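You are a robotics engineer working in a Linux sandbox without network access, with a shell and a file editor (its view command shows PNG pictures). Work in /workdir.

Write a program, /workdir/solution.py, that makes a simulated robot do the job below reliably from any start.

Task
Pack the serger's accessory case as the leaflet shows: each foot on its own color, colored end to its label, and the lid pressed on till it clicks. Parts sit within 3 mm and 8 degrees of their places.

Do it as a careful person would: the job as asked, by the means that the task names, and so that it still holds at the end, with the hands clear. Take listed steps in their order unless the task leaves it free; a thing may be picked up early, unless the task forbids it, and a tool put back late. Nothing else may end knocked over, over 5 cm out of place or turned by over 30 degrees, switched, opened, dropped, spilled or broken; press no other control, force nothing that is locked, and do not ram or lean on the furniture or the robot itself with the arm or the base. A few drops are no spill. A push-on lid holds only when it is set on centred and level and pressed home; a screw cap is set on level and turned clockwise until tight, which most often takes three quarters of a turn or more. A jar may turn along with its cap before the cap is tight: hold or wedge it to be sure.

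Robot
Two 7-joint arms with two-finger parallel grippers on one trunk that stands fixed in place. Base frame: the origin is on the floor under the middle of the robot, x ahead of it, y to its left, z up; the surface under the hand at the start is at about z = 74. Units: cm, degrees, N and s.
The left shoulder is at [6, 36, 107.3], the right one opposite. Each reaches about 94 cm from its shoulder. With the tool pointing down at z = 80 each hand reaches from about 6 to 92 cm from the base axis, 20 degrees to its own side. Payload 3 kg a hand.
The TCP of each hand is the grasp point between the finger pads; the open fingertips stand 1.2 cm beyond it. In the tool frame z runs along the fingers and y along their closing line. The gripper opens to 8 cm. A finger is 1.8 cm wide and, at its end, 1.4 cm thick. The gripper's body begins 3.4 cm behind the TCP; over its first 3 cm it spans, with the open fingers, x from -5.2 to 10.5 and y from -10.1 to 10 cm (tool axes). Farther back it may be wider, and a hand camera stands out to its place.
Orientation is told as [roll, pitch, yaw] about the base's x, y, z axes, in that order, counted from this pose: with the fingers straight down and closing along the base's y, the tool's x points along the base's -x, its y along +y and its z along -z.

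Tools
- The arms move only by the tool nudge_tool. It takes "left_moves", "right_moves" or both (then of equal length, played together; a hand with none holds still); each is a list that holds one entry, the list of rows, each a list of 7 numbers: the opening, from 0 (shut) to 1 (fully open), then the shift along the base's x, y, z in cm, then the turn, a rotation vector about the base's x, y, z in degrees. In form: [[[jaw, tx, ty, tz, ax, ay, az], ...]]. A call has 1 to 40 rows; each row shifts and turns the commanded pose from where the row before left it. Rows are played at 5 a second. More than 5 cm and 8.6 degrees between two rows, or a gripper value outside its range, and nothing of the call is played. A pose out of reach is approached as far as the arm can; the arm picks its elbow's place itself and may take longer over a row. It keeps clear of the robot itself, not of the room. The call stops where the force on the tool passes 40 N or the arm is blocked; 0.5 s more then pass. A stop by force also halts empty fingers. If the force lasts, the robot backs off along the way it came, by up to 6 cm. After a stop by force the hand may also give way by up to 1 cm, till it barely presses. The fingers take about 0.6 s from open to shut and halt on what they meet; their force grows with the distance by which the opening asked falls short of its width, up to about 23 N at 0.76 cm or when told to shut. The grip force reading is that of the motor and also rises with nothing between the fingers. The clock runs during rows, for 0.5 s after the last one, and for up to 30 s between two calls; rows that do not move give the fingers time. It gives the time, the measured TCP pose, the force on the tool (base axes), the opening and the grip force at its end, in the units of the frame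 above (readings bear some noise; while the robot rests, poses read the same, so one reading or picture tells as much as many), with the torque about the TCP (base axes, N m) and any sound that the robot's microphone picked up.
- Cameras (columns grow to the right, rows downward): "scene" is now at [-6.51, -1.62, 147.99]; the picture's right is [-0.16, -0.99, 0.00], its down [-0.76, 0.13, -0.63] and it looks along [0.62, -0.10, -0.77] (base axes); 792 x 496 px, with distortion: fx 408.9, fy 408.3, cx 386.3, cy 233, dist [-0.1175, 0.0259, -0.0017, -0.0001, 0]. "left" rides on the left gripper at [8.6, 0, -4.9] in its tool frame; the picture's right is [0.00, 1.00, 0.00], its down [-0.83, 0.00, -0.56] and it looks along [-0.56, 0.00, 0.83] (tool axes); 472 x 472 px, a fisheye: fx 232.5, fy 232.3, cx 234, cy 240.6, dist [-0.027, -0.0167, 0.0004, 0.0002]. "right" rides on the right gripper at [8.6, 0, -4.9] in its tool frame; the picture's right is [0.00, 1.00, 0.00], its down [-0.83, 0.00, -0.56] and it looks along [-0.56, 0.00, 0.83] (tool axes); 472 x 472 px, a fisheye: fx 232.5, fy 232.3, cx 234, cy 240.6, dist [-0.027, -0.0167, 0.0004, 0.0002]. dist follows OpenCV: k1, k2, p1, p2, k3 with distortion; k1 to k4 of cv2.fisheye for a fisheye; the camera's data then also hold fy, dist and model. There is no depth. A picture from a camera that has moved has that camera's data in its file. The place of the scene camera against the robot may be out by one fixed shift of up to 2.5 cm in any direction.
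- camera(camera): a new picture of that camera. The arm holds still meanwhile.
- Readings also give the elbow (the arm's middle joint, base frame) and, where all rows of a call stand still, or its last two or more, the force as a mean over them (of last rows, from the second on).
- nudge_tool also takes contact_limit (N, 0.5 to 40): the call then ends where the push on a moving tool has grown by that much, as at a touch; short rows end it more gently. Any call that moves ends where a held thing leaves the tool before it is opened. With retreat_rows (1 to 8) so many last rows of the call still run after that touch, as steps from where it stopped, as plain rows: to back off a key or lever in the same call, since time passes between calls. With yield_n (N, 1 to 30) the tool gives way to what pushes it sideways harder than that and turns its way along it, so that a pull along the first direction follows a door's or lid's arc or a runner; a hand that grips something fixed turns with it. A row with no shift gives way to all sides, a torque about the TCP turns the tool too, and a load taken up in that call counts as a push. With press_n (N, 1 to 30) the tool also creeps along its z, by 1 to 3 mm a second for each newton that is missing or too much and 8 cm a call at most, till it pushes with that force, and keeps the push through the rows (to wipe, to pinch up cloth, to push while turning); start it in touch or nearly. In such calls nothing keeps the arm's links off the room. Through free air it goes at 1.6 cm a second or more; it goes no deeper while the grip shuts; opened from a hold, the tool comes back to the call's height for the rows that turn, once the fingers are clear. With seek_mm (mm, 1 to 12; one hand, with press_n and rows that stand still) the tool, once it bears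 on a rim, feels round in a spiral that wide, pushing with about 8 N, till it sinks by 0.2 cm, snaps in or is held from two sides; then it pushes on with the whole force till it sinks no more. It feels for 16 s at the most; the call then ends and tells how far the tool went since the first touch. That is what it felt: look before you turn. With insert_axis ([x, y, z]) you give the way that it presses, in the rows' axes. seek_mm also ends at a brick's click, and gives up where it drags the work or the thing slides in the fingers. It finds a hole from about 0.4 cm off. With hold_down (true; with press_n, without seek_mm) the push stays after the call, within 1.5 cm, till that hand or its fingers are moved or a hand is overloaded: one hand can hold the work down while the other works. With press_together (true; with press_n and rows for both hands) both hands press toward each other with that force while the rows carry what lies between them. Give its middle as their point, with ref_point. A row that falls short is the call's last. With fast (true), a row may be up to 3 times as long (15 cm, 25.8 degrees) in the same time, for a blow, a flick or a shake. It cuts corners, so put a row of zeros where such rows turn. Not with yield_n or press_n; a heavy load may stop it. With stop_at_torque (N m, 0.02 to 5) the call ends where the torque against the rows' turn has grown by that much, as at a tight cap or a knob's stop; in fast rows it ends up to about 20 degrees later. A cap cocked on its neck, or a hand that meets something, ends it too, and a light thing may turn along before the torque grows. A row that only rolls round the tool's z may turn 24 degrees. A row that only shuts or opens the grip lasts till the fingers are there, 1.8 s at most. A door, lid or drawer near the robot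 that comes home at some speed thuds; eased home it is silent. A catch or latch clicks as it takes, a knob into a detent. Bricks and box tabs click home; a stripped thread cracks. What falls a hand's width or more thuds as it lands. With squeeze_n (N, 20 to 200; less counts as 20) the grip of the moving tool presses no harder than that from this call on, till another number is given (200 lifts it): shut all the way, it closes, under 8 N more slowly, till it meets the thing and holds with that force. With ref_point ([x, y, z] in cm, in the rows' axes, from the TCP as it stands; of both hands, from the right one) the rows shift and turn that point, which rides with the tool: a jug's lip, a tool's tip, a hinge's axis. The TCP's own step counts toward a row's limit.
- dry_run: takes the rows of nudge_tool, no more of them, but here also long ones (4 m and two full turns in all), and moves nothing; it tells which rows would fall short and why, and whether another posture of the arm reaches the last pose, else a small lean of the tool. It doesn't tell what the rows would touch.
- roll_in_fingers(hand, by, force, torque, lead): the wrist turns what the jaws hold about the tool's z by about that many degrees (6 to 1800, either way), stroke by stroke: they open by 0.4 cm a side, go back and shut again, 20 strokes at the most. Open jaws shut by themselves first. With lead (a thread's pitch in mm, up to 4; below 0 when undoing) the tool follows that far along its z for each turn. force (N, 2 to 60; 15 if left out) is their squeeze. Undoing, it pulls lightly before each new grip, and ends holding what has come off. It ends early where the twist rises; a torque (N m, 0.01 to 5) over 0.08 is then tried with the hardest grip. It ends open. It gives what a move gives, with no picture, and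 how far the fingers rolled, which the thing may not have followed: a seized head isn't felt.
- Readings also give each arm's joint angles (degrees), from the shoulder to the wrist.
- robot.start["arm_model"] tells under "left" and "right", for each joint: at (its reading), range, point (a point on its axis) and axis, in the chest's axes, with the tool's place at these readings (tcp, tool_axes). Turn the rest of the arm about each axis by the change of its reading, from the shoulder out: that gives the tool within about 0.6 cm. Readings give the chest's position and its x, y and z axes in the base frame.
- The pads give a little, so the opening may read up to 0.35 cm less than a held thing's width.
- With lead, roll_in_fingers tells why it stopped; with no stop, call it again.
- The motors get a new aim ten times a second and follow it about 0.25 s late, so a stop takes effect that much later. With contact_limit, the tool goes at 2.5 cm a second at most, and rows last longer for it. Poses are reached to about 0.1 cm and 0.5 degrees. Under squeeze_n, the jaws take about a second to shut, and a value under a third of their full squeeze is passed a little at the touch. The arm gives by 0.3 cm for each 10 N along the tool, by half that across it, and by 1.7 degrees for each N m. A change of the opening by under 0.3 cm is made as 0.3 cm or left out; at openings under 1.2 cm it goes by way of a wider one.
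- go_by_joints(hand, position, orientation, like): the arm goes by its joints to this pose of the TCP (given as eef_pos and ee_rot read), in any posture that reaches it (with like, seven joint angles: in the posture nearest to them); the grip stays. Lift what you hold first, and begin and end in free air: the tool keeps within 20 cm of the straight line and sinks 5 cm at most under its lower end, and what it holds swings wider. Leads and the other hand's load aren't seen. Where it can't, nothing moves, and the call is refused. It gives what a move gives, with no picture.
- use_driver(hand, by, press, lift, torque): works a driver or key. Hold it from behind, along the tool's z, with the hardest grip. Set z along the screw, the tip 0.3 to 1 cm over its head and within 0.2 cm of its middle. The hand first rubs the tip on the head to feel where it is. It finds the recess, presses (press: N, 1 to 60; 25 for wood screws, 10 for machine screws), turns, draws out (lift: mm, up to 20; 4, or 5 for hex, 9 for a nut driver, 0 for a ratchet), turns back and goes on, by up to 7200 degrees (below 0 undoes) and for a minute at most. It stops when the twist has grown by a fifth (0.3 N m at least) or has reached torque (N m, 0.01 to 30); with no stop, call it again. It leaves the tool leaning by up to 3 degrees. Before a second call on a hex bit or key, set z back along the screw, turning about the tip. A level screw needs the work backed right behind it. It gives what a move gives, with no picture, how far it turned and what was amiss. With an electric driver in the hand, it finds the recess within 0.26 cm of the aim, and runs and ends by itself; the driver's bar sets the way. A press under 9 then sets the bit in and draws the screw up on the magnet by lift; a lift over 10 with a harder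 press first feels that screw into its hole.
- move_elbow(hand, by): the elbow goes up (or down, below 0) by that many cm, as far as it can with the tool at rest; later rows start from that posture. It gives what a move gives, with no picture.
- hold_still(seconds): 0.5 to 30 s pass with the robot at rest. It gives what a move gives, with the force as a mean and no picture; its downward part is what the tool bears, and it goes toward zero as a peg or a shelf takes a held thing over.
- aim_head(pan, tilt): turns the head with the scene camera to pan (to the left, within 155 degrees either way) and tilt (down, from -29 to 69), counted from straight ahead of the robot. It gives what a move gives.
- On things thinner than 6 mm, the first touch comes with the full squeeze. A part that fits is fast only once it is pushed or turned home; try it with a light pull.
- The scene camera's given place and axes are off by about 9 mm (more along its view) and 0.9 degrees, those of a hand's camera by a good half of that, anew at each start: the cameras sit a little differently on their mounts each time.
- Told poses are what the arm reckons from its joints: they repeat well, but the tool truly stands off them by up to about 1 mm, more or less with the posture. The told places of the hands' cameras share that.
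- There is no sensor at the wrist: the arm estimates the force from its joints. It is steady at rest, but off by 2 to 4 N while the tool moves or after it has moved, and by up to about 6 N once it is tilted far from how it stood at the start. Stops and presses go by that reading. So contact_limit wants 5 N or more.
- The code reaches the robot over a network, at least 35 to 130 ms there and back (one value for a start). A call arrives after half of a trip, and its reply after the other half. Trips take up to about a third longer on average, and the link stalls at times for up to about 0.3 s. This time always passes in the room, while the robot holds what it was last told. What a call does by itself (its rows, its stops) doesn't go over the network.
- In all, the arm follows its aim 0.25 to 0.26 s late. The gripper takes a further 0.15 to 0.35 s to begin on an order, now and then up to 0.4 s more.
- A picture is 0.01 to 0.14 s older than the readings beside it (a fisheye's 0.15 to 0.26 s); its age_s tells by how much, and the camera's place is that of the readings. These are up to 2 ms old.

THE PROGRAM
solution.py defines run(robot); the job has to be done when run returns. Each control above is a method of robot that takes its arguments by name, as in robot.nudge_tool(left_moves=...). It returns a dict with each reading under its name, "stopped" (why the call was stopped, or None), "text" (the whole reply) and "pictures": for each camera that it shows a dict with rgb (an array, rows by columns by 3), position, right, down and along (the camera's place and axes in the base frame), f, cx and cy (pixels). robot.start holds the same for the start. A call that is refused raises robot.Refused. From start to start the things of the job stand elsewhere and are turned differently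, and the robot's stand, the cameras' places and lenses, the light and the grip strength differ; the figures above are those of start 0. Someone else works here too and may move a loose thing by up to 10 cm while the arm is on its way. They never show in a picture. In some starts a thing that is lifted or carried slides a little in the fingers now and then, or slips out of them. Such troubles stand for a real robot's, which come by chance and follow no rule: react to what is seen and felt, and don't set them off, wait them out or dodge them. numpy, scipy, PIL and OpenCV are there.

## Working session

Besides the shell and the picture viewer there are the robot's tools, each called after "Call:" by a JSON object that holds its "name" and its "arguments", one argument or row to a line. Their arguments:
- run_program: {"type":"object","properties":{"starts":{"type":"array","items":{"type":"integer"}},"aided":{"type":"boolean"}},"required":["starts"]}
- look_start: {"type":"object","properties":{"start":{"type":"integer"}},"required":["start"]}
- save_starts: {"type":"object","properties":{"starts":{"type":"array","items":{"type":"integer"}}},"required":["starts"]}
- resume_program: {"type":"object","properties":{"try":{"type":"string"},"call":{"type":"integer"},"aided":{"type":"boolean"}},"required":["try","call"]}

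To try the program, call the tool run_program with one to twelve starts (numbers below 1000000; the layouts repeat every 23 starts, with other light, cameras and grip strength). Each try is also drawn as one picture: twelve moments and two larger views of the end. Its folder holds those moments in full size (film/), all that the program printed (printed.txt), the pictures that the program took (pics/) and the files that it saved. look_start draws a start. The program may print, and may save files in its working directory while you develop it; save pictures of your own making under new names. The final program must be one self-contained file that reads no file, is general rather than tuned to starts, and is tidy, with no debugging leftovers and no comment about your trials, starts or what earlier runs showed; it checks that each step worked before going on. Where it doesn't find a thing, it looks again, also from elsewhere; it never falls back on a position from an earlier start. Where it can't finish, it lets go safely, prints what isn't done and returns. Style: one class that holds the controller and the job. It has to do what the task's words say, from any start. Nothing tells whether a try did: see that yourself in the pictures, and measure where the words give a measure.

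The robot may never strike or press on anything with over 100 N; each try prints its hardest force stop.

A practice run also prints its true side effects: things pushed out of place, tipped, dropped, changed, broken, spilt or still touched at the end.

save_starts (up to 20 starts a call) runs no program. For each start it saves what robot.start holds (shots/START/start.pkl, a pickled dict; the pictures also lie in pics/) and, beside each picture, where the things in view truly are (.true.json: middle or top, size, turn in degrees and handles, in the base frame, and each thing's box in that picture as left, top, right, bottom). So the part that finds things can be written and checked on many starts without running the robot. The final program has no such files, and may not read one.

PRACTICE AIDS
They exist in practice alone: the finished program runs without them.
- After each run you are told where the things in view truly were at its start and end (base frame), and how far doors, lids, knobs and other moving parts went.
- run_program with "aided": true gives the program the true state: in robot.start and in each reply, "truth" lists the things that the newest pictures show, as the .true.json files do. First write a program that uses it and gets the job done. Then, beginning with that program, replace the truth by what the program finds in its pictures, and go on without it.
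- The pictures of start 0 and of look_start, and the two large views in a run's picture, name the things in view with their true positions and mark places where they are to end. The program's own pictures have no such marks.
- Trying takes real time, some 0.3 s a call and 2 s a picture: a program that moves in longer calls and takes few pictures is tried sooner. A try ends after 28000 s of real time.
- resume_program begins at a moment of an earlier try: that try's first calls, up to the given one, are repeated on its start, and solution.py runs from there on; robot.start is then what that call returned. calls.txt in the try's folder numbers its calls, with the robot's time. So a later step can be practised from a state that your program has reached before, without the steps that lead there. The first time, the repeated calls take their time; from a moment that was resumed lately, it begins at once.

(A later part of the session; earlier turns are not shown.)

Call:
{"name": "run_program", "arguments": {
  "starts": [70,73,77,78,81,82,83,86,87,88,90,91],
  "aided": true
}}

```text
start 70: the program ran to its end; ended at 930 s after 521 calls; force stops 0; side effects: none; picture: runs/030_start70/film.png
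truly, at the start (base frame, cm): accessory case middle [61.2, -10.7, 75.9], turned 101.0 degrees; blind hem foot middle [36.7, 13.2, 74.7], turned -46.0 degrees; elastic foot middle [78.7, 30.5, 75.2], turned -43.0 degrees; piping foot middle [82.6, 8.2, 74.9], turned -154.0 degrees; beading foot middle [62.9, 21.2, 75.7], turned 53.0 degrees; ruffle foot middle [50.1, 6.2, 75.4], turned 56.0 degrees; cording foot middle [56.4, 6.0, 75.7], turned -105.0 degrees; oil bottle middle [65.4, 14.4, 75.7], turned -8.0 degrees; needle case middle [75.5, 1.0, 75.6], turned -95.0 degrees; thimble middle [75.4, 19.1, 76.0], turned 93.0 degrees; looper brush middle [77.9, -10.9, 75.6], turned -95.0 degrees; needle inserter middle [80.0, 19.7, 75.6], turned -67.0 degrees; accessory case lid middle [66.1, -35.5, 77.7], turned 0.0 degrees; accessory board middle [66.0, -9.0, 74.4], turned -90.0 degrees; teal t-shirt middle [64.7, -62.1, 76.8], its own corners (two of the hem, then the upper outer ends) [[58.4, -60.3, 74.2], [61.3, -69.0, 74.2], [64.3, -71.7, 74.1], [60.3, -53.9, 74.1]], the middle of its top edge [74.7, -64.2, 74.2], 20% lying open
truly, at the end (base frame, cm): accessory case middle [61.3, -10.6, 75.9], turned 101.0 degrees; blind hem foot middle [66.1, -19.3, 77.1], turned 101.0 degrees; elastic foot middle [65.3, -15.6, 77.1], turned 101.0 degrees; piping foot middle [64.6, -11.9, 77.1], turned 101.0 degrees; beading foot middle [63.9, -8.1, 77.2], turned 101.0 degrees; ruffle foot middle [63.1, -4.5, 77.2], turned 101.0 degrees; cording foot middle [62.4, -0.7, 77.2], turned 102.0 degrees; oil bottle middle [60.9, -18.0, 77.2], turned 101.0 degrees; needle case middle [59.1, -9.2, 77.1], turned -79.0 degrees; thimble middle [57.8, -2.7, 77.5], turned 80.0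 degrees; looper brush middle [57.2, -17.3, 77.1], turned 101.0 degrees; needle inserter middle [54.9, -5.8, 77.1], turned 101.0 degrees; accessory case lid middle [61.3, -10.6, 78.9], turned 101.0 degrees; teal t-shirt middle [64.7, -62.1, 76.8], its own corners (two of the hem, then the upper outer ends) [[58.4, -60.3, 74.2], [61.3, -69.0, 74.2], [64.3, -71.7, 74.1], [60.3, -53.9, 74.1]], the middle of its top edge [74.7, -64.2, 74.2], 20% lying open
The case is packed and shut.
END time 930 calls 521 pictures 116 cpu 163 mem 327 troubles 0

start 73: the program ran to its end; ended at 1089 s after 592 calls; force stops 0; side effects: none; picture: runs/030_start73/film.png
truly, at the start (base frame, cm): accessory case middle [70.9, -9.7, 75.9], turned -91.0 degrees; blind hem foot middle [85.1, 23.7, 75.6], turned -48.0 degrees; elastic foot middle [83.1, 32.5, 74.7], turned 156.0 degrees; piping foot middle [60.3, 28.4, 75.2], turned -159.0 degrees; beading foot middle [92.7, 24.2, 75.3], turned -112.0 degrees; ruffle foot middle [82.4, 14.5, 75.7], turned -152.0 degrees; cording foot middle [74.0, 16.1, 75.7], turned -32.0 degrees; oil bottle middle [58.8, 19.8, 75.2], turned -96.0 degrees; needle case middle [85.7, 0.1, 75.6], turned -96.0 degrees; thimble middle [61.7, 36.2, 75.1], turned 86.0 degrees; looper brush middle [83.9, -19.1, 75.6], turned 83.0 degrees; needle inserter middle [89.5, 12.5, 75.6], turned -131.0 degrees; accessory case lid middle [75.9, -38.8, 77.7], turned 25.0 degrees; accessory board middle [76.1, -9.8, 74.4], turned -91.0 degrees
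truly, at the end (base frame, cm): accessory case middle [70.9, -9.7, 75.9], turned -91.0 degrees; blind hem foot middle [68.1, -0.2, 77.1], turned -91.0 degrees; elastic foot middle [67.9, -3.9, 77.1], turned -91.0 degrees; piping foot middle [68.0, -7.8, 77.1], turned -90.0 degrees; beading foot middle [67.8, -11.5, 77.2], turned -90.0 degrees; ruffle foot middle [67.8, -15.4, 77.2], turned -90.0 degrees; cording foot middle [67.8, -19.2, 77.2], turned -91.0 degrees; oil bottle middle [72.8, -2.5, 77.2], turned -90.0 degrees; needle case middle [72.7, -11.5, 77.1], turned 89.0 degrees; thimble middle [72.7, -18.2, 77.5], turned -143.0 degrees; looper brush middle [76.3, -4.0, 77.1], turned -91.0 degrees; needle inserter middle [76.2, -15.8, 77.1], turned -91.0 degrees; accessory case lid middle [70.9, -9.7, 78.9], turned 89.0 degrees; teal t-shirt middle [74.7, -62.1, 76.8], its own corners (two of the hem, then the upper outer ends) [[68.4, -60.3, 74.2], [71.3, -69.0, 74.2], [74.3, -71.7, 74.1], [70.3, -53.9, 74.1]], the middle of its top edge [84.7, -64.2, 74.2], 20% lying open
The case is packed and shut.
END time 1089 calls 592 pictures 140 cpu 202 mem 328 troubles 2 elastic foot: it slipped from the fingers; thimble: it slipped from the fingers

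start 77: the program ran to its end; ended at 991 s after 605 calls; force stops 0; side effects: none; picture: runs/030_start77/film.png
truly, at the start (base frame, cm): accessory case middle [61.2, 1.1, 75.9], turned -88.0 degrees; blind hem foot middle [61.5, 39.9, 75.3], turned 56.0 degrees; elastic foot middle [41.7, 9.3, 74.7], turned 128.0 degrees; piping foot middle [58.9, 31.5, 75.6], turned 138.0 degrees; beading foot middle [51.3, 40.1, 75.3], turned 27.0 degrees; ruffle foot middle [48.5, 32.4, 74.9], turned 9.0 degrees; cording foot middle [71.9, 30.9, 75.7], turned 87.0 degrees; oil bottle middle [72.3, 40.1, 75.6], turned -150.0 degrees; needle case middle [74.0, 7.8, 75.6], turned -45.0 degrees; thimble middle [72.8, -8.0, 76.0], turned 125.0 degrees; looper brush middle [78.5, 23.2, 75.6], turned -130.0 degrees; needle inserter middle [81.7, 35.5, 75.3], turned -137.0 degrees; accessory case lid middle [60.1, -26.4, 77.7], turned 80.0 degrees; accessory board middle [66.4, 1.3, 74.4], turned -88.0 degrees; teal t-shirt middle [64.7, -52.1, 76.8], its own corners (two of the hem, then the upper outer ends) [[58.4, -50.3, 74.2], [61.3, -59.0, 74.2], [64.3, -61.7, 74.1], [60.3, -43.8, 74.1]], the middle of its top edge [74.7, -54.2, 74.2], 20% lying open
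truly, at the end (base frame, cm): accessory case middle [61.2, 1.1, 75.9], turned -88.0 degrees; blind hem foot middle [57.9, 10.5, 77.1], turned -88.0 degrees; elastic foot middle [58.0, 6.7, 77.1], turned -88.0 degrees; piping foot middle [58.2, 2.9, 77.1], turned -88.0 degrees; beading foot middle [58.2, -0.9, 77.2], turned -88.0 degrees; ruffle foot middle [58.4, -4.6, 77.2], turned -88.0 degrees; cording foot middle [58.6, -8.5, 77.2], turned -88.0 degrees; oil bottle middle [62.8, 8.4, 77.2], turned -88.0 degrees; needle case middle [63.0, -0.7, 77.1], turned -88.0 degrees; thimble middle [63.3, -7.4, 77.5], turned -85.0 degrees; looper brush middle [66.4, 6.9, 77.1], turned -88.0 degrees; needle inserter middle [66.7, -4.7, 77.1], turned -88.0 degrees; accessory case lid middle [61.2, 1.1, 78.9], turned 92.0 degrees; teal t-shirt middle [64.7, -52.1, 76.8], its own corners (two of the hem, then the upper outer ends) [[58.4, -50.3, 74.2], [61.3, -59.0, 74.2], [64.3, -61.7, 74.1], [60.3, -43.8, 74.1]], the middle of its top edge [74.7, -54.2, 74.2], 20% lying open
The case is packed and shut.
END time 990 calls 605 pictures 130 cpu 203 mem 354 troubles 0

start 78: the program ran to its end; ended at 2358 s after 1839 calls; force stops 0; side effects: none; picture: runs/030_start78/film.png
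truly, at the start (base frame, cm): accessory case middle [61.0, -4.0, 75.9], turned -90.0 degrees; blind hem foot middle [56.6, 17.6, 75.6], turned -152.0 degrees; elastic foot middle [53.0, 40.3, 74.7], turned -156.0 degrees; piping foot middle [62.1, 29.0, 75.6], turned 55.0 degrees; beading foot middle [77.1, 29.8, 75.7], turned 84.0 degrees; ruffle foot middle [37.7, 25.9, 74.8], turned 61.0 degrees; cording foot middle [90.7, 15.4, 74.8], turned -119.0 degrees; oil bottle middle [71.9, 15.5, 75.7], turned -12.0 degrees; needle case middle [71.6, -3.9, 75.6], turned 97.0 degrees; thimble middle [83.4, 16.1, 74.8], turned -88.0 degrees; looper brush middle [46.8, 6.3, 74.7], turned 51.0 degrees; needle inserter middle [79.3, -9.9, 75.6], turned -147.0 degrees; accessory case lid middle [66.2, -30.5, 77.7], turned 0.0 degrees; accessory board middle [66.2, -4.0, 74.4], turned -90.0 degrees
truly, at the end (base frame, cm): accessory case middle [60.8, -4.0, 75.9], turned -90.0 degrees; blind hem foot middle [57.8, 5.5, 77.1], turned -89.0 degrees; elastic foot middle [57.8, 1.8, 77.1], turned -90.0 degrees; piping foot middle [57.8, -2.1, 77.1], turned -91.0 degrees; beading foot middle [57.7, -5.8, 77.2], turned -90.0 degrees; ruffle foot middle [57.8, -9.6, 77.2], turned -90.0 degrees; cording foot middle [57.8, -13.4, 77.2], turned -90.0 degrees; oil bottle middle [62.6, 3.2, 77.2], turned -91.0 degrees; needle case middle [62.6, -5.7, 77.1], turned 90.0 degrees; thimble middle [62.6, -12.4, 77.5], turned -96.0 degrees; looper brush middle [66.0, 1.8, 77.1], turned -90.0 degrees; needle inserter middle [66.0, -9.9, 77.1], turned -90.0 degrees; accessory case lid middle [60.8, -4.0, 78.9], turned 90.0 degrees; teal t-shirt middle [64.7, -57.1, 76.8], its own corners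 (two of the hem, then the upper outer ends) [[58.4, -55.3, 74.2], [61.3, -64.0, 74.2], [64.3, -66.7, 74.1], [60.3, -48.8, 74.1]], the middle of its top edge [74.7, -59.2, 74.2], 20% lying open
The case is packed and shut.
END time 2358 calls 1839 pictures 277 cpu 547 mem 362 troubles 16 cording foot: the way is blocked; looper brush: it does not go into its place

start 81: the program ran to its end; ended at 2866 s after 1201 calls; force stops 0; side effects: none; picture: runs/030_start81/film.png
truly, at the start (base frame, cm): accessory case middle [70.3, 3.6, 75.9], turned 88.0 degrees; blind hem foot middle [61.7, 44.2, 74.7], turned -10.0 degrees; elastic foot middle [62.7, 21.4, 75.6], turned 124.0 degrees; piping foot middle [86.0, 38.0, 75.6], turned -13.0 degrees; beading foot middle [58.2, 30.7, 74.8], turned 98.0 degrees; ruffle foot middle [92.9, 35.9, 75.3], turned 46.0 degrees; cording foot middle [71.4, 44.6, 74.8], turned -62.0 degrees; oil bottle middle [73.5, 33.5, 75.7], turned 134.0 degrees; needle case middle [86.6, 10.0, 75.6], turned 27.0 degrees; thimble middle [57.5, 6.7, 75.1], turned -175.0 degrees; looper brush middle [93.1, 22.2, 74.7], turned 82.0 degrees; needle inserter middle [81.9, 31.7, 75.6], turned 87.0 degrees; accessory case lid middle [79.3, -27.9, 77.7], turned 81.0 degrees; accessory board middle [76.2, 1.0, 74.4], turned -90.0 degrees
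truly, at the end (base frame, cm): accessory case middle [70.3, 3.6, 75.9], turned 88.0 degrees; blind hem foot middle [72.9, -6.0, 77.1], turned 88.0 degrees; elastic foot middle [73.1, -2.2, 77.1], turned 88.0 degrees; piping foot middle [73.3, 1.6, 77.1], turned 88.0 degrees; beading foot middle [73.4, 5.4, 77.2], turned 88.0 degrees; ruffle foot middle [101.2, 30.5, 74.8], turned 48.0 degrees; cording foot middle [73.6, 13.0, 77.2], turned 87.0 degrees; oil bottle middle [68.3, -3.5, 77.2], turned 88.0 degrees; needle case middle [68.6, 5.4, 77.1], turned 88.0 degrees; thimble middle [68.8, 12.1, 77.5], turned 12.0 degrees; looper brush middle [64.7, -1.9, 77.1], turned 88.0 degrees; needle inserter middle [65.2, 9.8, 77.1], turned 87.0 degrees; accessory case lid middle [79.3, -27.9, 77.7], turned 81.0 degrees; teal t-shirt middle [74.7, -52.1, 76.8], its own corners (two of the hem, then the upper outer ends) [[68.4, -50.3, 74.2], [71.3, -59.0, 74.2], [74.3, -61.7, 74.1], [70.3, -43.8, 74.1]], the middle of its top edge [84.7, -54.2, 74.2], 20% lying open
Not done: ruffle foot, lid (last trouble: there is no way to grip it).
END time 2866 calls 1201 pictures 412 cpu 1091 mem 355 troubles 48 ruffle foot: there is no way to grip it; needle case: it does not go into its place

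start 82: the program ran to its end; ended at 824 s after 458 calls; force stops 0; side effects: none; picture: runs/030_start82/film.png
truly, at the start (base frame, cm): accessory case middle [66.0, 1.0, 75.9], turned -90.0 degrees; blind hem foot middle [82.8, 18.8, 75.6], turned -138.0 degrees; elastic foot middle [63.9, 44.7, 74.7], turned -88.0 degrees; piping foot middle [77.5, 19.9, 75.6], turned -164.0 degrees; beading foot middle [54.3, 29.2, 74.9], turned 175.0 degrees; ruffle foot middle [80.3, 40.6, 75.3], turned -142.0 degrees; cording foot middle [68.9, 19.1, 75.7], turned 79.0 degrees; oil bottle middle [66.0, 31.2, 75.7], turned -130.0 degrees; needle case middle [80.7, 11.0, 75.6], turned -95.0 degrees; thimble middle [69.7, 37.2, 76.0], turned -101.0 degrees; looper brush middle [84.8, 8.6, 75.6], turned 100.0 degrees; needle inserter middle [81.0, 32.1, 75.6], turned 44.0 degrees; accessory case lid middle [65.3, -28.6, 77.7], turned -159.0 degrees; accessory board middle [71.2, 1.0, 74.4], turned -90.0 degrees
truly, at the end (base frame, cm): accessory case middle [66.0, 1.1, 75.9], turned -90.0 degrees; blind hem foot middle [63.0, 10.6, 77.1], turned -91.0 degrees; elastic foot middle [63.0, 6.7, 77.1], turned -90.0 degrees; piping foot middle [63.0, 3.0, 77.1], turned -90.0 degrees; beading foot middle [63.0, -0.8, 77.2], turned -91.0 degrees; ruffle foot middle [63.0, -4.6, 77.2], turned -90.0 degrees; cording foot middle [62.9, -8.4, 77.2], turned -90.0 degrees; oil bottle middle [67.8, 8.2, 77.2], turned -91.0 degrees; needle case middle [67.8, -0.7, 77.1], turned -90.0 degrees; thimble middle [67.8, -7.5, 77.5], turned -93.0 degrees; looper brush middle [71.3, 6.8, 77.1], turned -90.0 degrees; needle inserter middle [71.2, -4.9, 77.1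], turned -90.0 degrees; accessory case lid middle [66.0, 1.1, 78.9], turned -90.0 degrees; teal t-shirt middle [69.7, -52.1, 76.8], its own corners (two of the hem, then the upper outer ends) [[63.4, -50.3, 74.2], [66.3, -59.0, 74.2], [69.3, -61.7, 74.1], [65.3, -43.8, 74.1]], the middle of its top edge [79.7, -54.2, 74.2], 20% lying open
The case is packed and shut.
END time 824 calls 458 pictures 114 cpu 156 mem 337 troubles 1 needle case: the fingers met something

start 83: the program ran to its end; ended at 1017 s after 682 calls; force stops 0; side effects: none; picture: runs/030_start83/film.png
truly, at the start (base frame, cm): accessory case middle [61.0, 6.0, 75.9], turned -90.0 degrees; blind hem foot middle [72.9, 35.5, 75.6], turned -94.0 degrees; elastic foot middle [45.7, 33.9, 74.7], turned 139.0 degrees; piping foot middle [54.0, 31.5, 75.6], turned -77.0 degrees; beading foot middle [69.4, 22.9, 75.7], turned -93.0 degrees; ruffle foot middle [34.7, 34.8, 74.8], turned -100.0 degrees; cording foot middle [52.1, 47.5, 74.8], turned 176.0 degrees; oil bottle middle [85.2, 34.5, 74.8], turned 84.0 degrees; needle case middle [73.2, 9.3, 75.6], turned 1.0 degrees; thimble middle [90.6, 27.6, 75.1], turned -92.0 degrees; looper brush middle [76.6, -7.4, 75.6], turned 53.0 degrees; needle inserter middle [58.6, 38.4, 75.6], turned -103.0 degrees; accessory case lid middle [66.2, -20.5, 77.7], turned 0.0 degrees; accessory board middle [66.2, 6.0, 74.4], turned -90.0 degrees; accessory case leaflet middle [94.3, 2.1, 87.3], turned -88.0 degrees; teal t-shirt middle [64.7, -47.1, 76.8], its own corners (two of the hem, then the upper outer ends) [[58.4, -45.3, 74.2], [61.3, -54.0, 74.2], [64.3, -56.7, 74.1], [60.3, -38.9, 74.1]], the middle of its top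 edge [74.7, -49.2, 74.2], 20% lying open
truly, at the end (base frame, cm): accessory case middle [61.0, 6.0, 75.9], turned -90.0 degrees; blind hem foot middle [58.0, 15.4, 77.1], turned -90.0 degrees; elastic foot middle [58.0, 11.6, 77.1], turned -90.0 degrees; piping foot middle [58.0, 7.8, 77.1], turned -90.0 degrees; beading foot middle [57.9, 4.1, 77.2], turned -90.0 degrees; ruffle foot middle [57.9, 0.3, 77.2], turned -90.0 degrees; cording foot middle [57.9, -3.5, 77.2], turned -90.0 degrees; oil bottle middle [85.2, 34.5, 74.8], turned 84.0 degrees; needle case middle [73.2, 9.3, 75.6], turned 1.0 degrees; thimble middle [45.9, 12.0, 75.1], turned -34.0 degrees; looper brush middle [76.6, -7.4, 75.6], turned 53.0 degrees; needle inserter middle [58.6, 38.4, 75.6], turned -103.0 degrees; accessory case lid middle [66.2, -20.5, 77.7], turned 0.0 degrees; accessory board middle [66.2, 6.0, 74.4], turned -90.0 degrees; teal t-shirt middle [64.7, -47.1, 76.8], its own corners (two of the hem, then the upper outer ends) [[58.4, -45.3, 74.2], [61.3, -54.0, 74.2], [64.3, -56.7, 74.1], [60.3, -38.9, 74.1]], the middle of its top edge [74.7, -49.2, 74.2], 20% lying open
Not done: thimble, needle case, oil bottle, needle inserter, looper brush, lid (last trouble: the way is blocked).
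END time 1016 calls 682 pictures 106 cpu 250 mem 309 troubles 299 thimble: there is no way to grip it; thimble: the way is blocked; needle case: the way is blocked; oil bottle: the way is blocked; needle inserter: the way is blocked; looper brush: the way is blocked

start 86: the program ran to its end; ended at 1116 s after 610 calls; force stops 0; side effects: none; picture: runs/030_start86/film.png
truly, at the start (base frame, cm): accessory case middle [66.0, 1.0, 75.9], turned -90.0 degrees; blind hem foot middle [60.3, 30.3, 75.6], turned 127.0 degrees; elastic foot middle [79.9, 40.0, 75.3], turned 55.0 degrees; piping foot middle [94.2, 28.4, 74.7], turned -164.0 degrees; beading foot middle [73.5, 19.4, 75.7], turned 3.0 degrees; ruffle foot middle [50.5, 33.0, 74.8], turned 103.0 degrees; cording foot middle [67.2, 15.8, 75.7], turned -89.0 degrees; oil bottle middle [79.2, 29.4, 75.7], turned 34.0 degrees; needle case middle [79.9, 9.1, 75.6], turned -144.0 degrees; thimble middle [65.4, 25.0, 76.0], turned 34.0 degrees; looper brush middle [81.2, -3.0, 75.6], turned -86.0 degrees; needle inserter middle [68.4, 41.8, 75.2], turned 95.0 degrees; accessory case lid middle [68.9, -24.5, 77.7], turned -176.0 degrees; accessory board middle [71.2, 1.0, 74.4], turned -90.0 degrees; teal t-shirt middle [69.7, -52.1, 76.8], its own corners (two of the hem, then the upper outer ends) [[63.4, -50.3, 74.2], [66.3, -59.0, 74.2], [69.3, -61.7, 74.1], [65.3, -43.9, 74.1]], the middle of its top edge [79.7, -54.2, 74.2], 20% lying open
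truly, at the end (base frame, cm): accessory case middle [65.9, 1.0, 75.9], turned -90.0 degrees; blind hem foot middle [63.0, 10.5, 77.1], turned -90.0 degrees; elastic foot middle [62.9, 6.7, 77.1], turned -90.0 degrees; piping foot middle [62.9, 2.9, 77.1], turned -90.0 degrees; beading foot middle [62.9, -0.8, 77.2], turned -90.0 degrees; ruffle foot middle [63.0, -4.7, 77.2], turned -90.0 degrees; cording foot middle [62.9, -8.5, 77.2], turned -90.0 degrees; oil bottle middle [67.7, 8.2, 77.2], turned -91.0 degrees; needle case middle [67.7, -0.7, 77.1], turned 89.0 degrees; thimble middle [67.7, -7.5, 77.5], turned 11.0 degrees; looper brush middle [71.2, 6.8, 77.1], turned -91.0 degrees; needle inserter middle [71.3, -4.9, 77.1], turned -91.0 degrees; accessory case lid middle [65.9, 1.0, 78.9], turned -90.0 degrees; teal t-shirt middle [69.7, -52.1, 76.8], its own corners (two of the hem, then the upper outer ends) [[63.4, -50.3, 74.2], [66.3, -59.0, 74.2], [69.3, -61.7, 74.1], [65.3, -43.9, 74.1]], the middle of its top edge [79.7, -54.2, 74.2], 20% lying open
The case is packed and shut.
END time 1116 calls 610 pictures 164 cpu 243 mem 327 troubles 0

start 87: the program ran to its end; ended at 964 s after 544 calls; force stops 0; side effects: none; picture: runs/030_start87/film.png
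truly, at the start (base frame, cm): accessory case middle [66.0, 6.0, 75.9], turned -90.0 degrees; blind hem foot middle [94.0, 35.5, 74.7], turned -72.0 degrees; elastic foot middle [56.8, 35.9, 75.6], turned -152.0 degrees; piping foot middle [67.7, 22.7, 75.6], turned 177.0 degrees; beading foot middle [75.5, 33.5, 75.7], turned -132.0 degrees; ruffle foot middle [53.9, 51.0, 74.8], turned 9.0 degrees; cording foot middle [79.4, 22.5, 75.7], turned -67.0 degrees; oil bottle middle [65.6, 46.4, 75.2], turned 41.0 degrees; needle case middle [80.7, 16.0, 75.6], turned -95.0 degrees; thimble middle [80.8, 35.6, 76.0], turned -78.0 degrees; looper brush middle [76.9, -15.3, 75.6], turned 90.0 degrees; needle inserter middle [91.3, 25.8, 74.7], turned 83.0 degrees; accessory case lid middle [65.3, -21.8, 77.7], turned 81.0 degrees; accessory board middle [71.2, 6.0, 74.4], turned -90.0 degrees; accessory case leaflet middle [98.8, -3.1, 87.3], turned -91.0 degrees; teal t-shirt middle [69.7, -47.1, 76.8], its own corners (two of the hem, then the upper outer ends) [[63.4, -45.3, 74.2], [66.3, -54.0, 74.2], [69.3, -56.7, 74.1], [65.3, -38.9, 74.1]], the middle of its top edge [79.7, -49.2, 74.2], 20% lying open
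truly, at the end (base frame, cm): accessory case middle [66.0, 6.0, 75.9], turned -90.0 degrees; blind hem foot middle [62.9, 15.5, 77.1], turned -90.0 degrees; elastic foot middle [62.9, 11.7, 77.1], turned -91.0 degrees; piping foot middle [62.9, 7.9, 77.1], turned -90.0 degrees; beading foot middle [62.9, 4.1, 77.2], turned -90.0 degrees; ruffle foot middle [62.9, 0.3, 77.2], turned -90.0 degrees; cording foot middle [63.0, -3.5, 77.2], turned -91.0 degrees; oil bottle middle [67.7, 13.2, 77.2], turned -91.0 degrees; needle case middle [67.8, 4.3, 77.1], turned -91.0 degrees; thimble middle [67.7, -2.4, 77.5], turned -85.0 degrees; looper brush middle [71.2, 11.8, 77.1], turned -90.0 degrees; needle inserter middle [71.3, 0.1, 77.1], turned -90.0 degrees; accessory case lid middle [66.0, 6.0, 78.9], turned 90.0 degrees; teal t-shirt middle [69.7, -47.1, 76.8], its own corners (two of the hem, then the upper outer ends) [[63.4, -45.3, 74.2], [66.3, -54.0, 74.2], [69.3, -56.7, 74.1], [65.3, -38.9, 74.1]], the middle of its top edge [79.7, -49.2, 74.2], 20% lying open
The case is packed and shut.
END time 964 calls 544 pictures 123 cpu 180 mem 336 troubles 1 needle inserter: it does not go into its place

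start 88: the program ran to its end; ended at 897 s after 517 calls; force stops 0; side effects: none; picture: runs/030_start88/film.png
truly, at the start (base frame, cm): accessory case middle [61.0, 6.0, 75.9], turned -90.0 degrees; blind hem foot middle [49.1, 30.8, 74.9], turned 35.0 degrees; elastic foot middle [62.1, 49.8, 74.7], turned 169.0 degrees; piping foot middle [45.2, 13.7, 74.7], turned 141.0 degrees; beading foot middle [80.3, 21.7, 75.7], turned -67.0 degrees; ruffle foot middle [67.9, 43.3, 75.7], turned 46.0 degrees; cording foot middle [72.4, 24.4, 75.7], turned -45.0 degrees; oil bottle middle [81.8, 39.8, 75.7], turned -15.0 degrees; needle case middle [73.8, 11.3, 75.6], turned 4.0 degrees; thimble middle [62.1, 40.0, 76.0], turned -113.0 degrees; looper brush middle [74.3, -5.8, 75.6], turned -57.0 degrees; needle inserter middle [81.3, 30.3, 75.6], turned -165.0 degrees; accessory case lid middle [69.2, -21.2, 77.7], turned 4.0 degrees; accessory board middle [66.2, 6.0, 74.4], turned -90.0 degrees
truly, at the end (base frame, cm): accessory case middle [61.0, 6.0, 75.9], turned -90.0 degrees; blind hem foot middle [58.1, 15.5, 77.1], turned -90.0 degrees; elastic foot middle [58.0, 11.7, 77.1], turned -90.0 degrees; piping foot middle [58.1, 7.9, 77.1], turned -90.0 degrees; beading foot middle [58.0, 4.1, 77.2], turned -90.0 degrees; ruffle foot middle [58.1, 0.3, 77.2], turned -91.0 degrees; cording foot middle [58.1, -3.5, 77.2], turned -90.0 degrees; oil bottle middle [62.9, 13.2, 77.2], turned -90.0 degrees; needle case middle [62.9, 4.2, 77.1], turned -90.0 degrees; thimble middle [62.8, -2.5, 77.5], turned -33.0 degrees; looper brush middle [66.4, 11.7, 77.1], turned -90.0 degrees; needle inserter middle [66.3, 0.0, 77.1], turned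 -90.0 degrees; accessory case lid middle [61.0, 6.0, 78.9], turned 90.0 degrees; teal t-shirt middle [64.7, -47.1, 76.8], its own corners (two of the hem, then the upper outer ends) [[58.4, -45.3, 74.2], [61.3, -54.0, 74.2], [64.3, -56.7, 74.1], [60.3, -38.9, 74.1]], the middle of its top edge [74.7, -49.2, 74.2], 20% lying open
The case is packed and shut.
END time 897 calls 517 pictures 130 cpu 177 mem 332 troubles 1 thimble: it slipped from the fingers

start 90: the program ran to its end; ended at 847 s after 462 calls; force stops 0; side effects: none; picture: runs/030_start90/film.png
truly, at the start (base frame, cm): accessory case middle [62.2, -11.5, 75.9], turned -90.0 degrees; blind hem foot middle [65.9, 5.7, 75.6], turned 174.0 degrees; elastic foot middle [50.5, 7.5, 75.2], turned 105.0 degrees; piping foot middle [81.3, 11.5, 75.6], turned 14.0 degrees; beading foot middle [60.3, 17.4, 75.7], turned 144.0 degrees; ruffle foot middle [77.0, 0.5, 75.7], turned -48.0 degrees; cording foot middle [62.3, 27.7, 75.4], turned 1.0 degrees; oil bottle middle [52.5, 20.8, 75.7], turned -123.0 degrees; needle case middle [74.2, -9.5, 75.6], turned -145.0 degrees; thimble middle [78.3, -22.8, 76.0], turned -158.0 degrees; looper brush middle [76.0, -33.6, 75.6], turned -101.0 degrees; needle inserter middle [79.6, 24.7, 75.6], turned -109.0 degrees; accessory case lid middle [58.2, -39.7, 77.7], turned -17.0 degrees; accessory board middle [67.4, -11.5, 74.4], turned -90.0 degrees
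truly, at the end (base frame, cm): accessory case middle [62.2, -11.5, 75.9], turned -90.0 degrees; blind hem foot middle [59.2, -2.0, 77.1], turned -89.0 degrees; elastic foot middle [59.2, -5.8, 77.1], turned -90.0 degrees; piping foot middle [59.2, -9.7, 77.1], turned -90.0 degrees; beading foot middle [59.2, -13.4, 77.2], turned -90.0 degrees; ruffle foot middle [59.3, -17.2, 77.2], turned -90.0 degrees; cording foot middle [59.1, -21.0, 77.2], turned -90.0 degrees; oil bottle middle [64.0, -4.3, 77.2], turned -90.0 degrees; needle case middle [64.0, -13.3, 77.1], turned -90.0 degrees; thimble middle [64.0, -19.9, 77.5], turned 170.0 degrees; looper brush middle [67.6, -5.8, 77.1], turned -90.0 degrees; needle inserter middle [67.6, -17.5, 77.1], turned -90.0 degrees; accessory case lid middle [62.2, -11.5, 78.9], turned 90.0 degrees; teal t-shirt middle [64.7, -67.1, 76.8], its own corners (two of the hem, then the upper outer ends) [[58.4, -65.3, 74.2], [61.3, -74.0, 74.2], [64.3, -76.7, 74.1], [60.3, -58.8, 74.1]], the middle of its top edge [74.7, -69.2, 74.2], 20% lying open
The case is packed and shut.
END time 847 calls 462 pictures 115 cpu 161 mem 338 troubles 1 elastic foot: it slipped from the fingers

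start 91: the program ran to its end; ended at 1635 s after 898 calls; force stops 0; side effects: none; picture: runs/030_start91/film.png
truly, at the start (base frame, cm): accessory case middle [61.0, 6.0, 75.9], turned -90.0 degrees; blind hem foot middle [87.9, 28.7, 74.7], turned 135.0 degrees; elastic foot middle [44.7, 10.4, 74.7], turned -156.0 degrees; piping foot middle [67.2, 39.9, 75.6], turned -78.0 degrees; beading foot middle [49.9, 38.7, 75.3], turned -74.0 degrees; ruffle foot middle [76.1, 38.5, 75.7], turned 173.0 degrees; cording foot middle [79.8, 29.7, 75.7], turned -20.0 degrees; oil bottle middle [45.1, 32.7, 74.8], turned -161.0 degrees; needle case middle [75.7, 16.0, 75.6], turned -95.0 degrees; thimble middle [79.7, 0.6, 76.0], turned -41.0 degrees; looper brush middle [78.2, -7.2, 75.6], turned 51.0 degrees; needle inserter middle [62.4, 45.8, 75.2], turned 34.0 degrees; accessory case lid middle [52.1, -21.9, 77.5], turned 88.0 degrees; accessory board middle [66.2, 6.0, 74.4], turned -90.0 degrees
truly, at the end (base frame, cm): accessory case middle [61.0, 6.0, 75.9], turned -90.0 degrees; blind hem foot middle [58.1, 15.5, 77.1], turned -90.0 degrees; elastic foot middle [58.0, 11.7, 77.1], turned -90.0 degrees; piping foot middle [58.0, 7.9, 77.1], turned -90.0 degrees; beading foot middle [58.0, 4.1, 77.2], turned -90.0 degrees; ruffle foot middle [58.0, 0.3, 77.2], turned -90.0 degrees; cording foot middle [58.1, -3.5, 77.2], turned -90.0 degrees; oil bottle middle [62.8, 13.2, 77.2], turned -89.0 degrees; needle case middle [62.9, 4.2, 77.1], turned -90.0 degrees; thimble middle [62.8, -2.6, 77.5], turned 159.0 degrees; looper brush middle [66.4, 11.6, 77.1], turned -90.0 degrees; needle inserter middle [66.3, 0.0, 77.1], turned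 -90.0 degrees; accessory case lid middle [61.0, 6.0, 78.9], turned 90.0 degrees; teal t-shirt middle [64.7, -47.1, 76.8], its own corners (two of the hem, then the upper outer ends) [[58.4, -45.3, 74.2], [61.3, -54.0, 74.2], [64.3, -56.7, 74.1], [60.3, -38.9, 74.1]], the middle of its top edge [74.7, -49.2, 74.2], 20% lying open
The case is packed and shut.
END time 1635 calls 898 pictures 261 cpu 365 mem 364 troubles 10 None: the views of the case do not agree; looper brush: it does not go into its place
```

```bash
cd /workdir; grep -n "ruffle" runs/030_start81/trace.txt | head -14 | cut -c1-210; echo; awk '/^-- thimble/{f=1} f' runs/030_start83/trace.txt | head -48 | cut -c1-230
```

```text
16:  60   106s r note ruffle foot w 3.3 at [92.8 36.1 74.6] err [0.07 0.01 0.03] dyaw -0.9 tilt 11.3/14 (0.0s)
32:      MOVED ruffle foot [92.9, 35.9, 75.3] -> [101.0, 30.9, 74.8] 46.0 47.0 0
128:-- ruffle foot failures 0
130: 269   482s l sight ruffle foot NOT THERE (1.4s)
131: 273   494s l note ruffle foot w 5.1 at [101.   30.8  74. ] err [-0.08  0.12 -0.03] dyaw -0.1 tilt 0.0/0 (0.0s)
133:-- ruffle foot failures 0
135: 275   506s l note ruffle foot w 5.0 at [101.   30.9  74. ] err [-0.03  0.   -0.03] dyaw 0.6 tilt 0.0/0 (0.0s)
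138:-- ruffle foot failures 1
141: 280   524s l note ruffle foot w 5.1 at [101.1  30.9  74. ] err [-0.06 -0.01 -0.03] dyaw 0.5 tilt 0.0/0 (0.0s)
144:-- ruffle foot failures 2
152: 307   567s r note ruffle foot w 4.6 at [100.9  30.8  74. ] err [-0.05  0.13 -0.03] dyaw -0.1 tilt 0.0/0 (0.0s)
158: 311   611s l note ruffle foot w 5.1 at [101.   30.9  74. ] err [-0.04 -0.02 -0.03] dyaw 0.6 tilt 0.0/0 (0.0s)
161:-- ruffle foot failures 3
164: 316   628s l note ruffle foot w 5.1 at [101.   30.9  74. ] err [-0.04 -0.02 -0.03] dyaw 0.7 tilt 0.0/0 (0.0s)

-- thimble failures 0
 219   391s l choose_plan RELOC ax0 skew 0 pitch -26 roll 4 open 8.0/1.7 str 71.5 tw -29 -> [64. 32.] pitch -26 tw 92 (1.5s)
 224   408s l note thimble w 2.0 at [90.7 27.7 74. ] err [-0.01  0.13  0.  ] dyaw 0.0 tilt 0.0/0 (0.0s)
 224   408s l choose_plan NO PLAN (5.8s)
 224   408s l TROUBLE in approach: there is no way to grip it
-- thimble failures 1
 226   418s l find_case_again  (4.7s)
 226   418s l choose_plan NO PLAN (5.8s)
 231   447s l note thimble w 1.7 at [90.6 27.6 74. ] err [-0.04  0.05  0.  ] dyaw 0.0 tilt 0.0/0 (0.0s)
 231   447s l choose_plan NO PLAN (6.3s)
 231   447s l TROUBLE in approach: there is no way to grip it
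-- thimble failures 2
 233   458s l find_case_again  (4.0s)
      joints left [  2. -30.  -8. 156.  -5.  54.  -2.] -> [ -4. -29.  -3. 156.  -2.  54.  -5.] [0.03 0.02 0.05] [-0.1, 0.2, 0.0] None
 257   493s r note lid w 28.2 at [ 66.1 -20.6  74.9] err [ 0.1   0.1  -0.01] dyaw 0.6 tilt 0.0/0 (0.0s)
 257   493s r note looper brush w 9.9 at [76.6 -7.5 74.9] err [-0.09 -0.06 -0.07] dyaw -0.1 tilt 0.0/0 (0.0s)
 257   493s r note needle inserter w 9.7 at [58.6 38.4 74.9] err [-0.02 -0.03  0.01] dyaw -0.0 tilt 0.0/0 (0.0s)
 257   493s r note oil bottle w 10.3 at [85.1 34.5 74. ] err [0.03 0.09 0.05] dyaw -1.4 tilt 0.0/0 (0.0s)
 257   493s r note needle case w 8.1 at [73.2  9.4 74.9] err [ 0.04 -0.08  0.03] dyaw -0.5 tilt 0.0/0 (0.0s)
 257   493s r note thimble w 3.0 at [90.3 27.5 74. ] err [ 0.32 -0.04 -0.  ] dyaw 0.0 tilt 0.0/0 (0.0s)
 257   493s r survey mat [66.19  5.99 74.01] leaflet [94.65  1.97 73.94] true [94.3, 2.1, 87.3] (25.8s)
      joints right [ -0. -29. -25. 153. -14.  54. -14.] -> [ -7. -28. -18. 154. -10.  54. -17.] [ 0.03  0.04 -0.03] [0.0, 0.0, 0.1] None
 260   523s l choose_plan RELOC ax0 skew 0 pitch -25 roll 3 open 5.8/1.7 str 71.1 tw -19 -> [64. 32.] pitch -25 tw 91 (1.6s)
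 265   541s l note thimble w 2.2 at [90.7 27.6 74. ] err [0.02 0.06 0.  ] dyaw 0.0 tilt 0.0/0 (0.0s)
 266   541s l choose_plan RELOC ax1 skew 0 pitch -26 roll 7 open 3.6/1.7 str 71.0 tw -8 -> [64. 28.] pitch -27 tw 54 (1.2s)
 266   541s l TROUBLE in travel: the way is blocked
-- thimble failures 3
 268   548s l find_case_again  (4.2s)
 269   548s l choose_plan RELOC ax1 skew 0 pitch -25 roll 10 open 2.4/1.7 str 71.6 tw -26 -> [64. 28.] pitch -27 tw 54 (1.4s)
 274   572s l note thimble w 2.1 at [90.7 27.6 74. ] err [0.07 0.07 0.  ] dyaw 0.0 tilt 0.0/0 (0.0s)
 274   572s l choose_plan NO PLAN (5.1s)
 274   572s l TROUBLE in approach: there is no way to grip it
-- thimble failures 4
 276   582s l find_case_again  (4.2s)
 276   582s l choose_plan NO PLAN (5.1s)
 281   609s l note thimble w 2.0 at [90.7 27.6 74. ] err [0.04 0.07 0.  ] dyaw 0.0 tilt 0.0/0 (0.0s)
 282   609s l choose_plan RELOC ax1 skew 0 pitch -25 roll 4 open 4.7/1.7 str 71.5 tw -12 -> [46. 12.] pitch -25 tw 83 (1.2s)
 282   609s l TROUBLE in travel: the way is blocked
-- thimble failures 5
 284   615s l find_case_again  (4.3s)
      joints left [ 56. -56. -58. 152. -47.  72.  31.] -> [ -4. -30.  -2. 156.  -2.  54.  -5.] [-0.01 -0.03  0.04] [0.1, 0.1, 0.2] None
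 308   652s r note lid w 27.9 at [ 66.1 -20.6  74.9] err [ 0.14  0.14 -0.  ] dyaw 0.4 tilt 0.0/0 (0.0s)
 308   652s r note looper brush w 9.8 at [76.6 -7.5 74.9] err [-0.11 -0.02 -0.07] dyaw -0.2 tilt 0.0/0 (0.0s)
 308   652s r note needle inserter w 9.7 at [58.6 38.4 74.9] err [-0.02 -0.02  0.02] dyaw 0.1 tilt 0.0/0 (0.0s)
 308   652s r note oil bottle w 10.4 at [85.1 34.5 74. ] err [0.05 0.09 0.05] dyaw -1.7 tilt 0.0/0 (0.0s)
 308   652s r note needle case w 8.0 at [73.2  9.4 74.9] err [-0.03 -0.11  0.04] dyaw -0.8 tilt 0.0/0 (0.0s)
 308   652s r note thimble w 3.0 at [90.1 27.3 74. ] err [ 0.6  -0.07 -0.  ] dyaw 0.0 tilt 0.0/0 (0.0s)
 308   652s r survey mat [66.19  5.97 74.02] leaflet [94.64  2.   73.95] true [94.3, 2.1, 87.3] (25.7s)
```

```bash
cd /workdir && awk '/^-- cording/{f=1} f' runs/030_start78/trace.txt | head -40 | cut -c1-230; echo ...; head -32 runs/030_start91/trace.txt | cut -c1-200
```

```text
-- cording foot failures 0
 138   257s l choose_plan RELOC ax1 skew 0 pitch 32 roll 0 open 3.0/1.8 str 71.1 tw -154 -> [64. 20.] pitch 32 tw -74 (0.8s)
 143   273s l note cording foot w 4.6 at [90.6 15.4 74. ] err [-0.06 -0.02 -0.04] dyaw -0.6 tilt 0.0/0 (0.0s)
 144   273s l choose_plan RELOC ax1 skew 1 pitch 35 roll 0 open 4.2/1.8 str 70.9 tw -154 -> [64. 24.] pitch 35 tw -98 (0.8s)
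 144   273s l TROUBLE in travel: the way is blocked
-- cording foot failures 1
 146   280s l find_case_again  (4.9s)
 147   280s l choose_plan RELOC ax1 skew 2 pitch 30 roll 0 open 3.1/1.8 str 71.4 tw -155 -> [64. 20.] pitch 30 tw -75 (0.8s)
 152   304s l note cording foot w 4.7 at [90.6 15.4 74. ] err [-0.07  0.   -0.03] dyaw -0.6 tilt 0.0/0 (0.0s)
 153   304s l choose_plan RELOC ax1 skew 2 pitch 30 roll 0 open 3.1/1.8 str 71.4 tw -155 -> [64. 20.] pitch 30 tw -75 (0.8s)
 153   304s l TROUBLE in travel: the way is blocked
-- cording foot failures 2
 155   311s l find_case_again  (4.4s)
      joints left [ 24. -34. -30. 156. -20.  56.   9.] -> [ -4. -29.  -2. 156.  -2.  53.  -5.] [0.01 0.03 0.01] [0.0, 0.0, 0.0] None
 179   347s r note lid w 29.0 at [ 66.2 -30.5  74.9] err [ 0.05  0.04 -0.02] dyaw -0.0 tilt 0.0/0 (0.0s)
 179   347s r note looper brush w 9.3 at [46.8  6.4 74. ] err [ 0.03  0.05 -0.08] dyaw 0.8 tilt 0.0/0 (0.0s)
 179   347s r note needle inserter w 9.3 at [79.4 -9.8 74.9] err [-0.15  0.01  0.  ] dyaw -0.2 tilt 0.0/0 (0.0s)
 179   347s r note oil bottle w 12.3 at [71.9 15.6 74.9] err [0.02 0.14 0.05] dyaw 0.7 tilt 0.0/0 (0.0s)
 179   347s r note needle case w 8.9 at [71.7 -3.8 74.9] err [-0.08  0.09  0.03] dyaw -0.6 tilt 0.0/0 (0.0s)
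 179   347s r note cording foot w 4.0 at [90.7 15.5 74. ] err [ 0.01  0.09 -0.03] dyaw -0.8 tilt 0.0/0 (0.0s)
 179   347s r note ruffle foot w 4.9 at [37.7 25.9 74. ] err [ 0.01  0.04 -0.03] dyaw -0.0 tilt 0.0/0 (0.0s)
 179   347s r note beading foot w 4.3 at [77.1 29.9 74.9] err [ 0.02 -0.07  0.01] dyaw -0.6 tilt 0.0/0 (0.0s)
 179   347s r note thimble w 2.9 at [83.9 16.  75. ] err [ 0.02 -0.56  0.16] dyaw 0.0 tilt 90.0/96 (0.0s)
 179   347s r survey mat [66.22 -3.91 74.  ] leaflet [ 95.16 -11.03  73.98] true [94.6, -11.0, 87.3] (39.4s)
      joints right [ -9. -29. -17. 154.  -9.  54. -18.] -> [ -9. -29. -17. 154. -10.  54. -18.] [ 0.03  0.01 -0.08] [0.2, -0.1, 0.2] None
 182   380s l choose_plan RELOC ax1 skew 1 pitch 34 roll -0 open 4.2/1.8 str 70.8 tw -154 -> [64. 24.] pitch 34 tw -98 (0.8s)
 187   399s l note cording foot w 4.7 at [90.7 15.5 74. ] err [-0.07  0.02 -0.04] dyaw -0.5 tilt 0.0/0 (0.0s)
 188   399s l choose_plan RELOC ax1 skew 2 pitch 32 roll -0 open 4.4/1.8 str 71.1 tw -156 -> [64. 20.] pitch 32 tw -74 (0.8s)
 188   399s l TROUBLE in travel: the way is blocked
-- cording foot failures 3
 190   406s l find_case_again  (4.3s)
 191   406s l choose_plan RELOC ax1 skew 1 pitch 35 roll 0 open 4.3/1.8 str 70.5 tw -152 -> [64. 24.] pitch 35 tw -98 (0.8s)
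 196   429s l note cording foot w 4.7 at [90.6 15.5 74. ] err [-0.08  0.04 -0.03] dyaw -0.5 tilt 0.0/0 (0.0s)
 197   429s l choose_plan RELOC ax1 skew 1 pitch 35 roll 0 open 4.3/1.8 str 70.5 tw -152 -> [64. 24.] pitch 35 tw -98 (0.8s)
 197   429s l TROUBLE in travel: the way is blocked
-- cording foot failures 4
 199   436s l find_case_again  (4.5s)
 200   436s l choose_plan RELOC ax1 skew 1 pitch 34 roll 0 open 4.2/1.8 str 70.8 tw -155 -> [64. 24.] pitch 34 tw -98 (0.8s)
 205   460s l note cording foot w 4.7 at [90.6 15.5 74. ] err [-0.09  0.03 -0.03] dyaw -0.6 tilt 0.0/0 (0.0s)
 206   460s l choose_plan RELOC ax1 skew 1 pitch 34 roll 0 open 4.2/1.8 str 70.8 tw -155 -> [64. 24.] pitch 34 tw -98 (0.8s)
...
      joints left [ -2. -30.  -4. 156.  -2.  53.  -5.] -> [ -4. -30.  -2. 156.  -2.  53.  -5.] [-0.02 -0.   -0.04] [0.1, -0.1, 0.2] None
   6    17s r get_bearings case err [0.46 0.27 0.  ] dyaw 0.2 tilt 0.0/0 mat [66.2   7.42 74.01] (10.8s)
  20    40s r TROUBLE in calibrate_camera: the views of the case do not agree
      joints left [ -4. -30.  -2. 156.  -1.  53.  -5.] -> [ -4. -30.  -2. 156.  -1.  53.  -5.] [-0.02 -0.02  0.02] [-0.1, -0.1, 0.1] None
  26    60s r get_bearings case err [0.42 0.27 0.  ] dyaw 0.2 tilt 0.0/0 mat [66.15  7.45 74.  ] (12.1s)
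  40    82s r TROUBLE in calibrate_camera: the views of the case do not agree
      joints left [ -4. -29.  -2. 156.  -2.  53.  -5.] -> [ -4. -29.  -2. 156.  -2.  53.  -5.] [ 0.05 -0.05 -0.01] [0.2, -0.1, 0.0] None
  46   103s r get_bearings case err [0.47 0.3  0.  ] dyaw 0.0 tilt 0.0/0 mat [65.97  7.47 74.  ] (11.1s)
  60   126s r TROUBLE in calibrate_camera: the views of the case do not agree
      joints left [ -4. -29.  -2. 156.  -2.  53.  -5.] -> [ -4. -29.  -2. 156.  -2.  53.  -5.] [ 0.09 -0.03  0.03] [0.2, -0.1, -0.1] None
  66   148s r get_bearings case err [0.47 0.28 0.  ] dyaw -0.2 tilt 0.0/0 mat [66.09  7.45 74.01] (12.9s)
  80   171s r TROUBLE in calibrate_camera: the views of the case do not agree
      joints left [ -4. -29.  -2. 156.  -1.  54.  -5.] -> [ -4. -29.  -2. 156.  -1.  54.  -5.] [ 0.08 -0.05  0.05] [-0.1, 0.1, 0.2] None
  86   192s r get_bearings case err [0.41 0.34 0.  ] dyaw -0.1 tilt 0.0/0 mat [66.01  7.38 74.  ] (11.5s)
 100   215s r TROUBLE in calibrate_camera: the views of the case do not agree
      joints left [ -4. -30.  -3. 156.  -1.  53.  -5.] -> [ -4. -30.  -3. 156.  -1.  53.  -5.] [-0.01  0.09 -0.01] [-0.2, -0.1, -0.1] None
 106   236s r get_bearings case err [0.4  0.26 0.  ] dyaw -0.2 tilt 0.0/0 mat [66.    7.35 74.  ] (11.6s)
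 120   259s r TROUBLE in calibrate_camera: the views of the case do not agree
      ! 121  None ['left hand out of reach, approached as far as the arm can: row 4 (row 4: the arm would meet the other arm; short by 0.8 cm and 0.0 degrees)']
 121   261s l glide stopped [-1.45  4.61  0.47] from goal F -0.2 (0.0s)
      joints left [ -4. -29.  -2. 156.  -2.  53.  -4.] -> [ -4. -29.  -3. 156.  -2.  53.  -5.] [0.04 0.04 0.01] [0.0, 0.0, 0.3] None
 126   278s r get_bearings case err [0.64 0.41 0.  ] dyaw -0.2 tilt 0.0/0 mat [65.86  7.28 74.  ] (11.5s)
 140   301s r TROUBLE in calibrate_camera: the views of the case do not agree
      ! 141  None ['left hand out of reach, approached as far as the arm can: row 4 (row 4: the arm would meet the other arm; short by 0.6 cm and 0.0 degrees)']
 141   304s l glide stopped [-1.44  4.49  0.47] from goal F -0.1 (0.0s)
      joints left [ -4. -30.  -2. 156.  -2.  53.  -4.] -> [ -4. -30.  -2. 156.  -2.  53.  -4.] [ 0.05 -0.07 -0.06] [0.3, -0.2, 0.2] None
 146   321s r get_bearings case err [0.51 0.37 0.  ] dyaw -0.2 tilt 0.0/0 mat [65.8   7.38 74.  ] (11.7s)
 160   344s r TROUBLE in calibrate_camera: the views of the case do not agree
      ! 161  None ['left hand out of reach, approached as far as the arm can: row 4 (row 4: the arm would meet the other arm; short by 0.8 cm and 0.0 degrees)']
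 161   347s l glide stopped [-1.43  4.61  0.47] from goal F 0.4 (0.0s)
      joints left [ -3. -29.  -3. 156.  -2.  53.  -4.] -> [ -3. -29.  -3. 156.  -2.  53.  -5.] [ 0.02  0.02 -0.02] [0.0, -0.1, -0.1] None
 166   364s r get_bearings case err [0.5  0.35 0.  ] dyaw -0.2 tilt 0.0/0 mat [65.86  7.4  74.  ] (11.3s)
```

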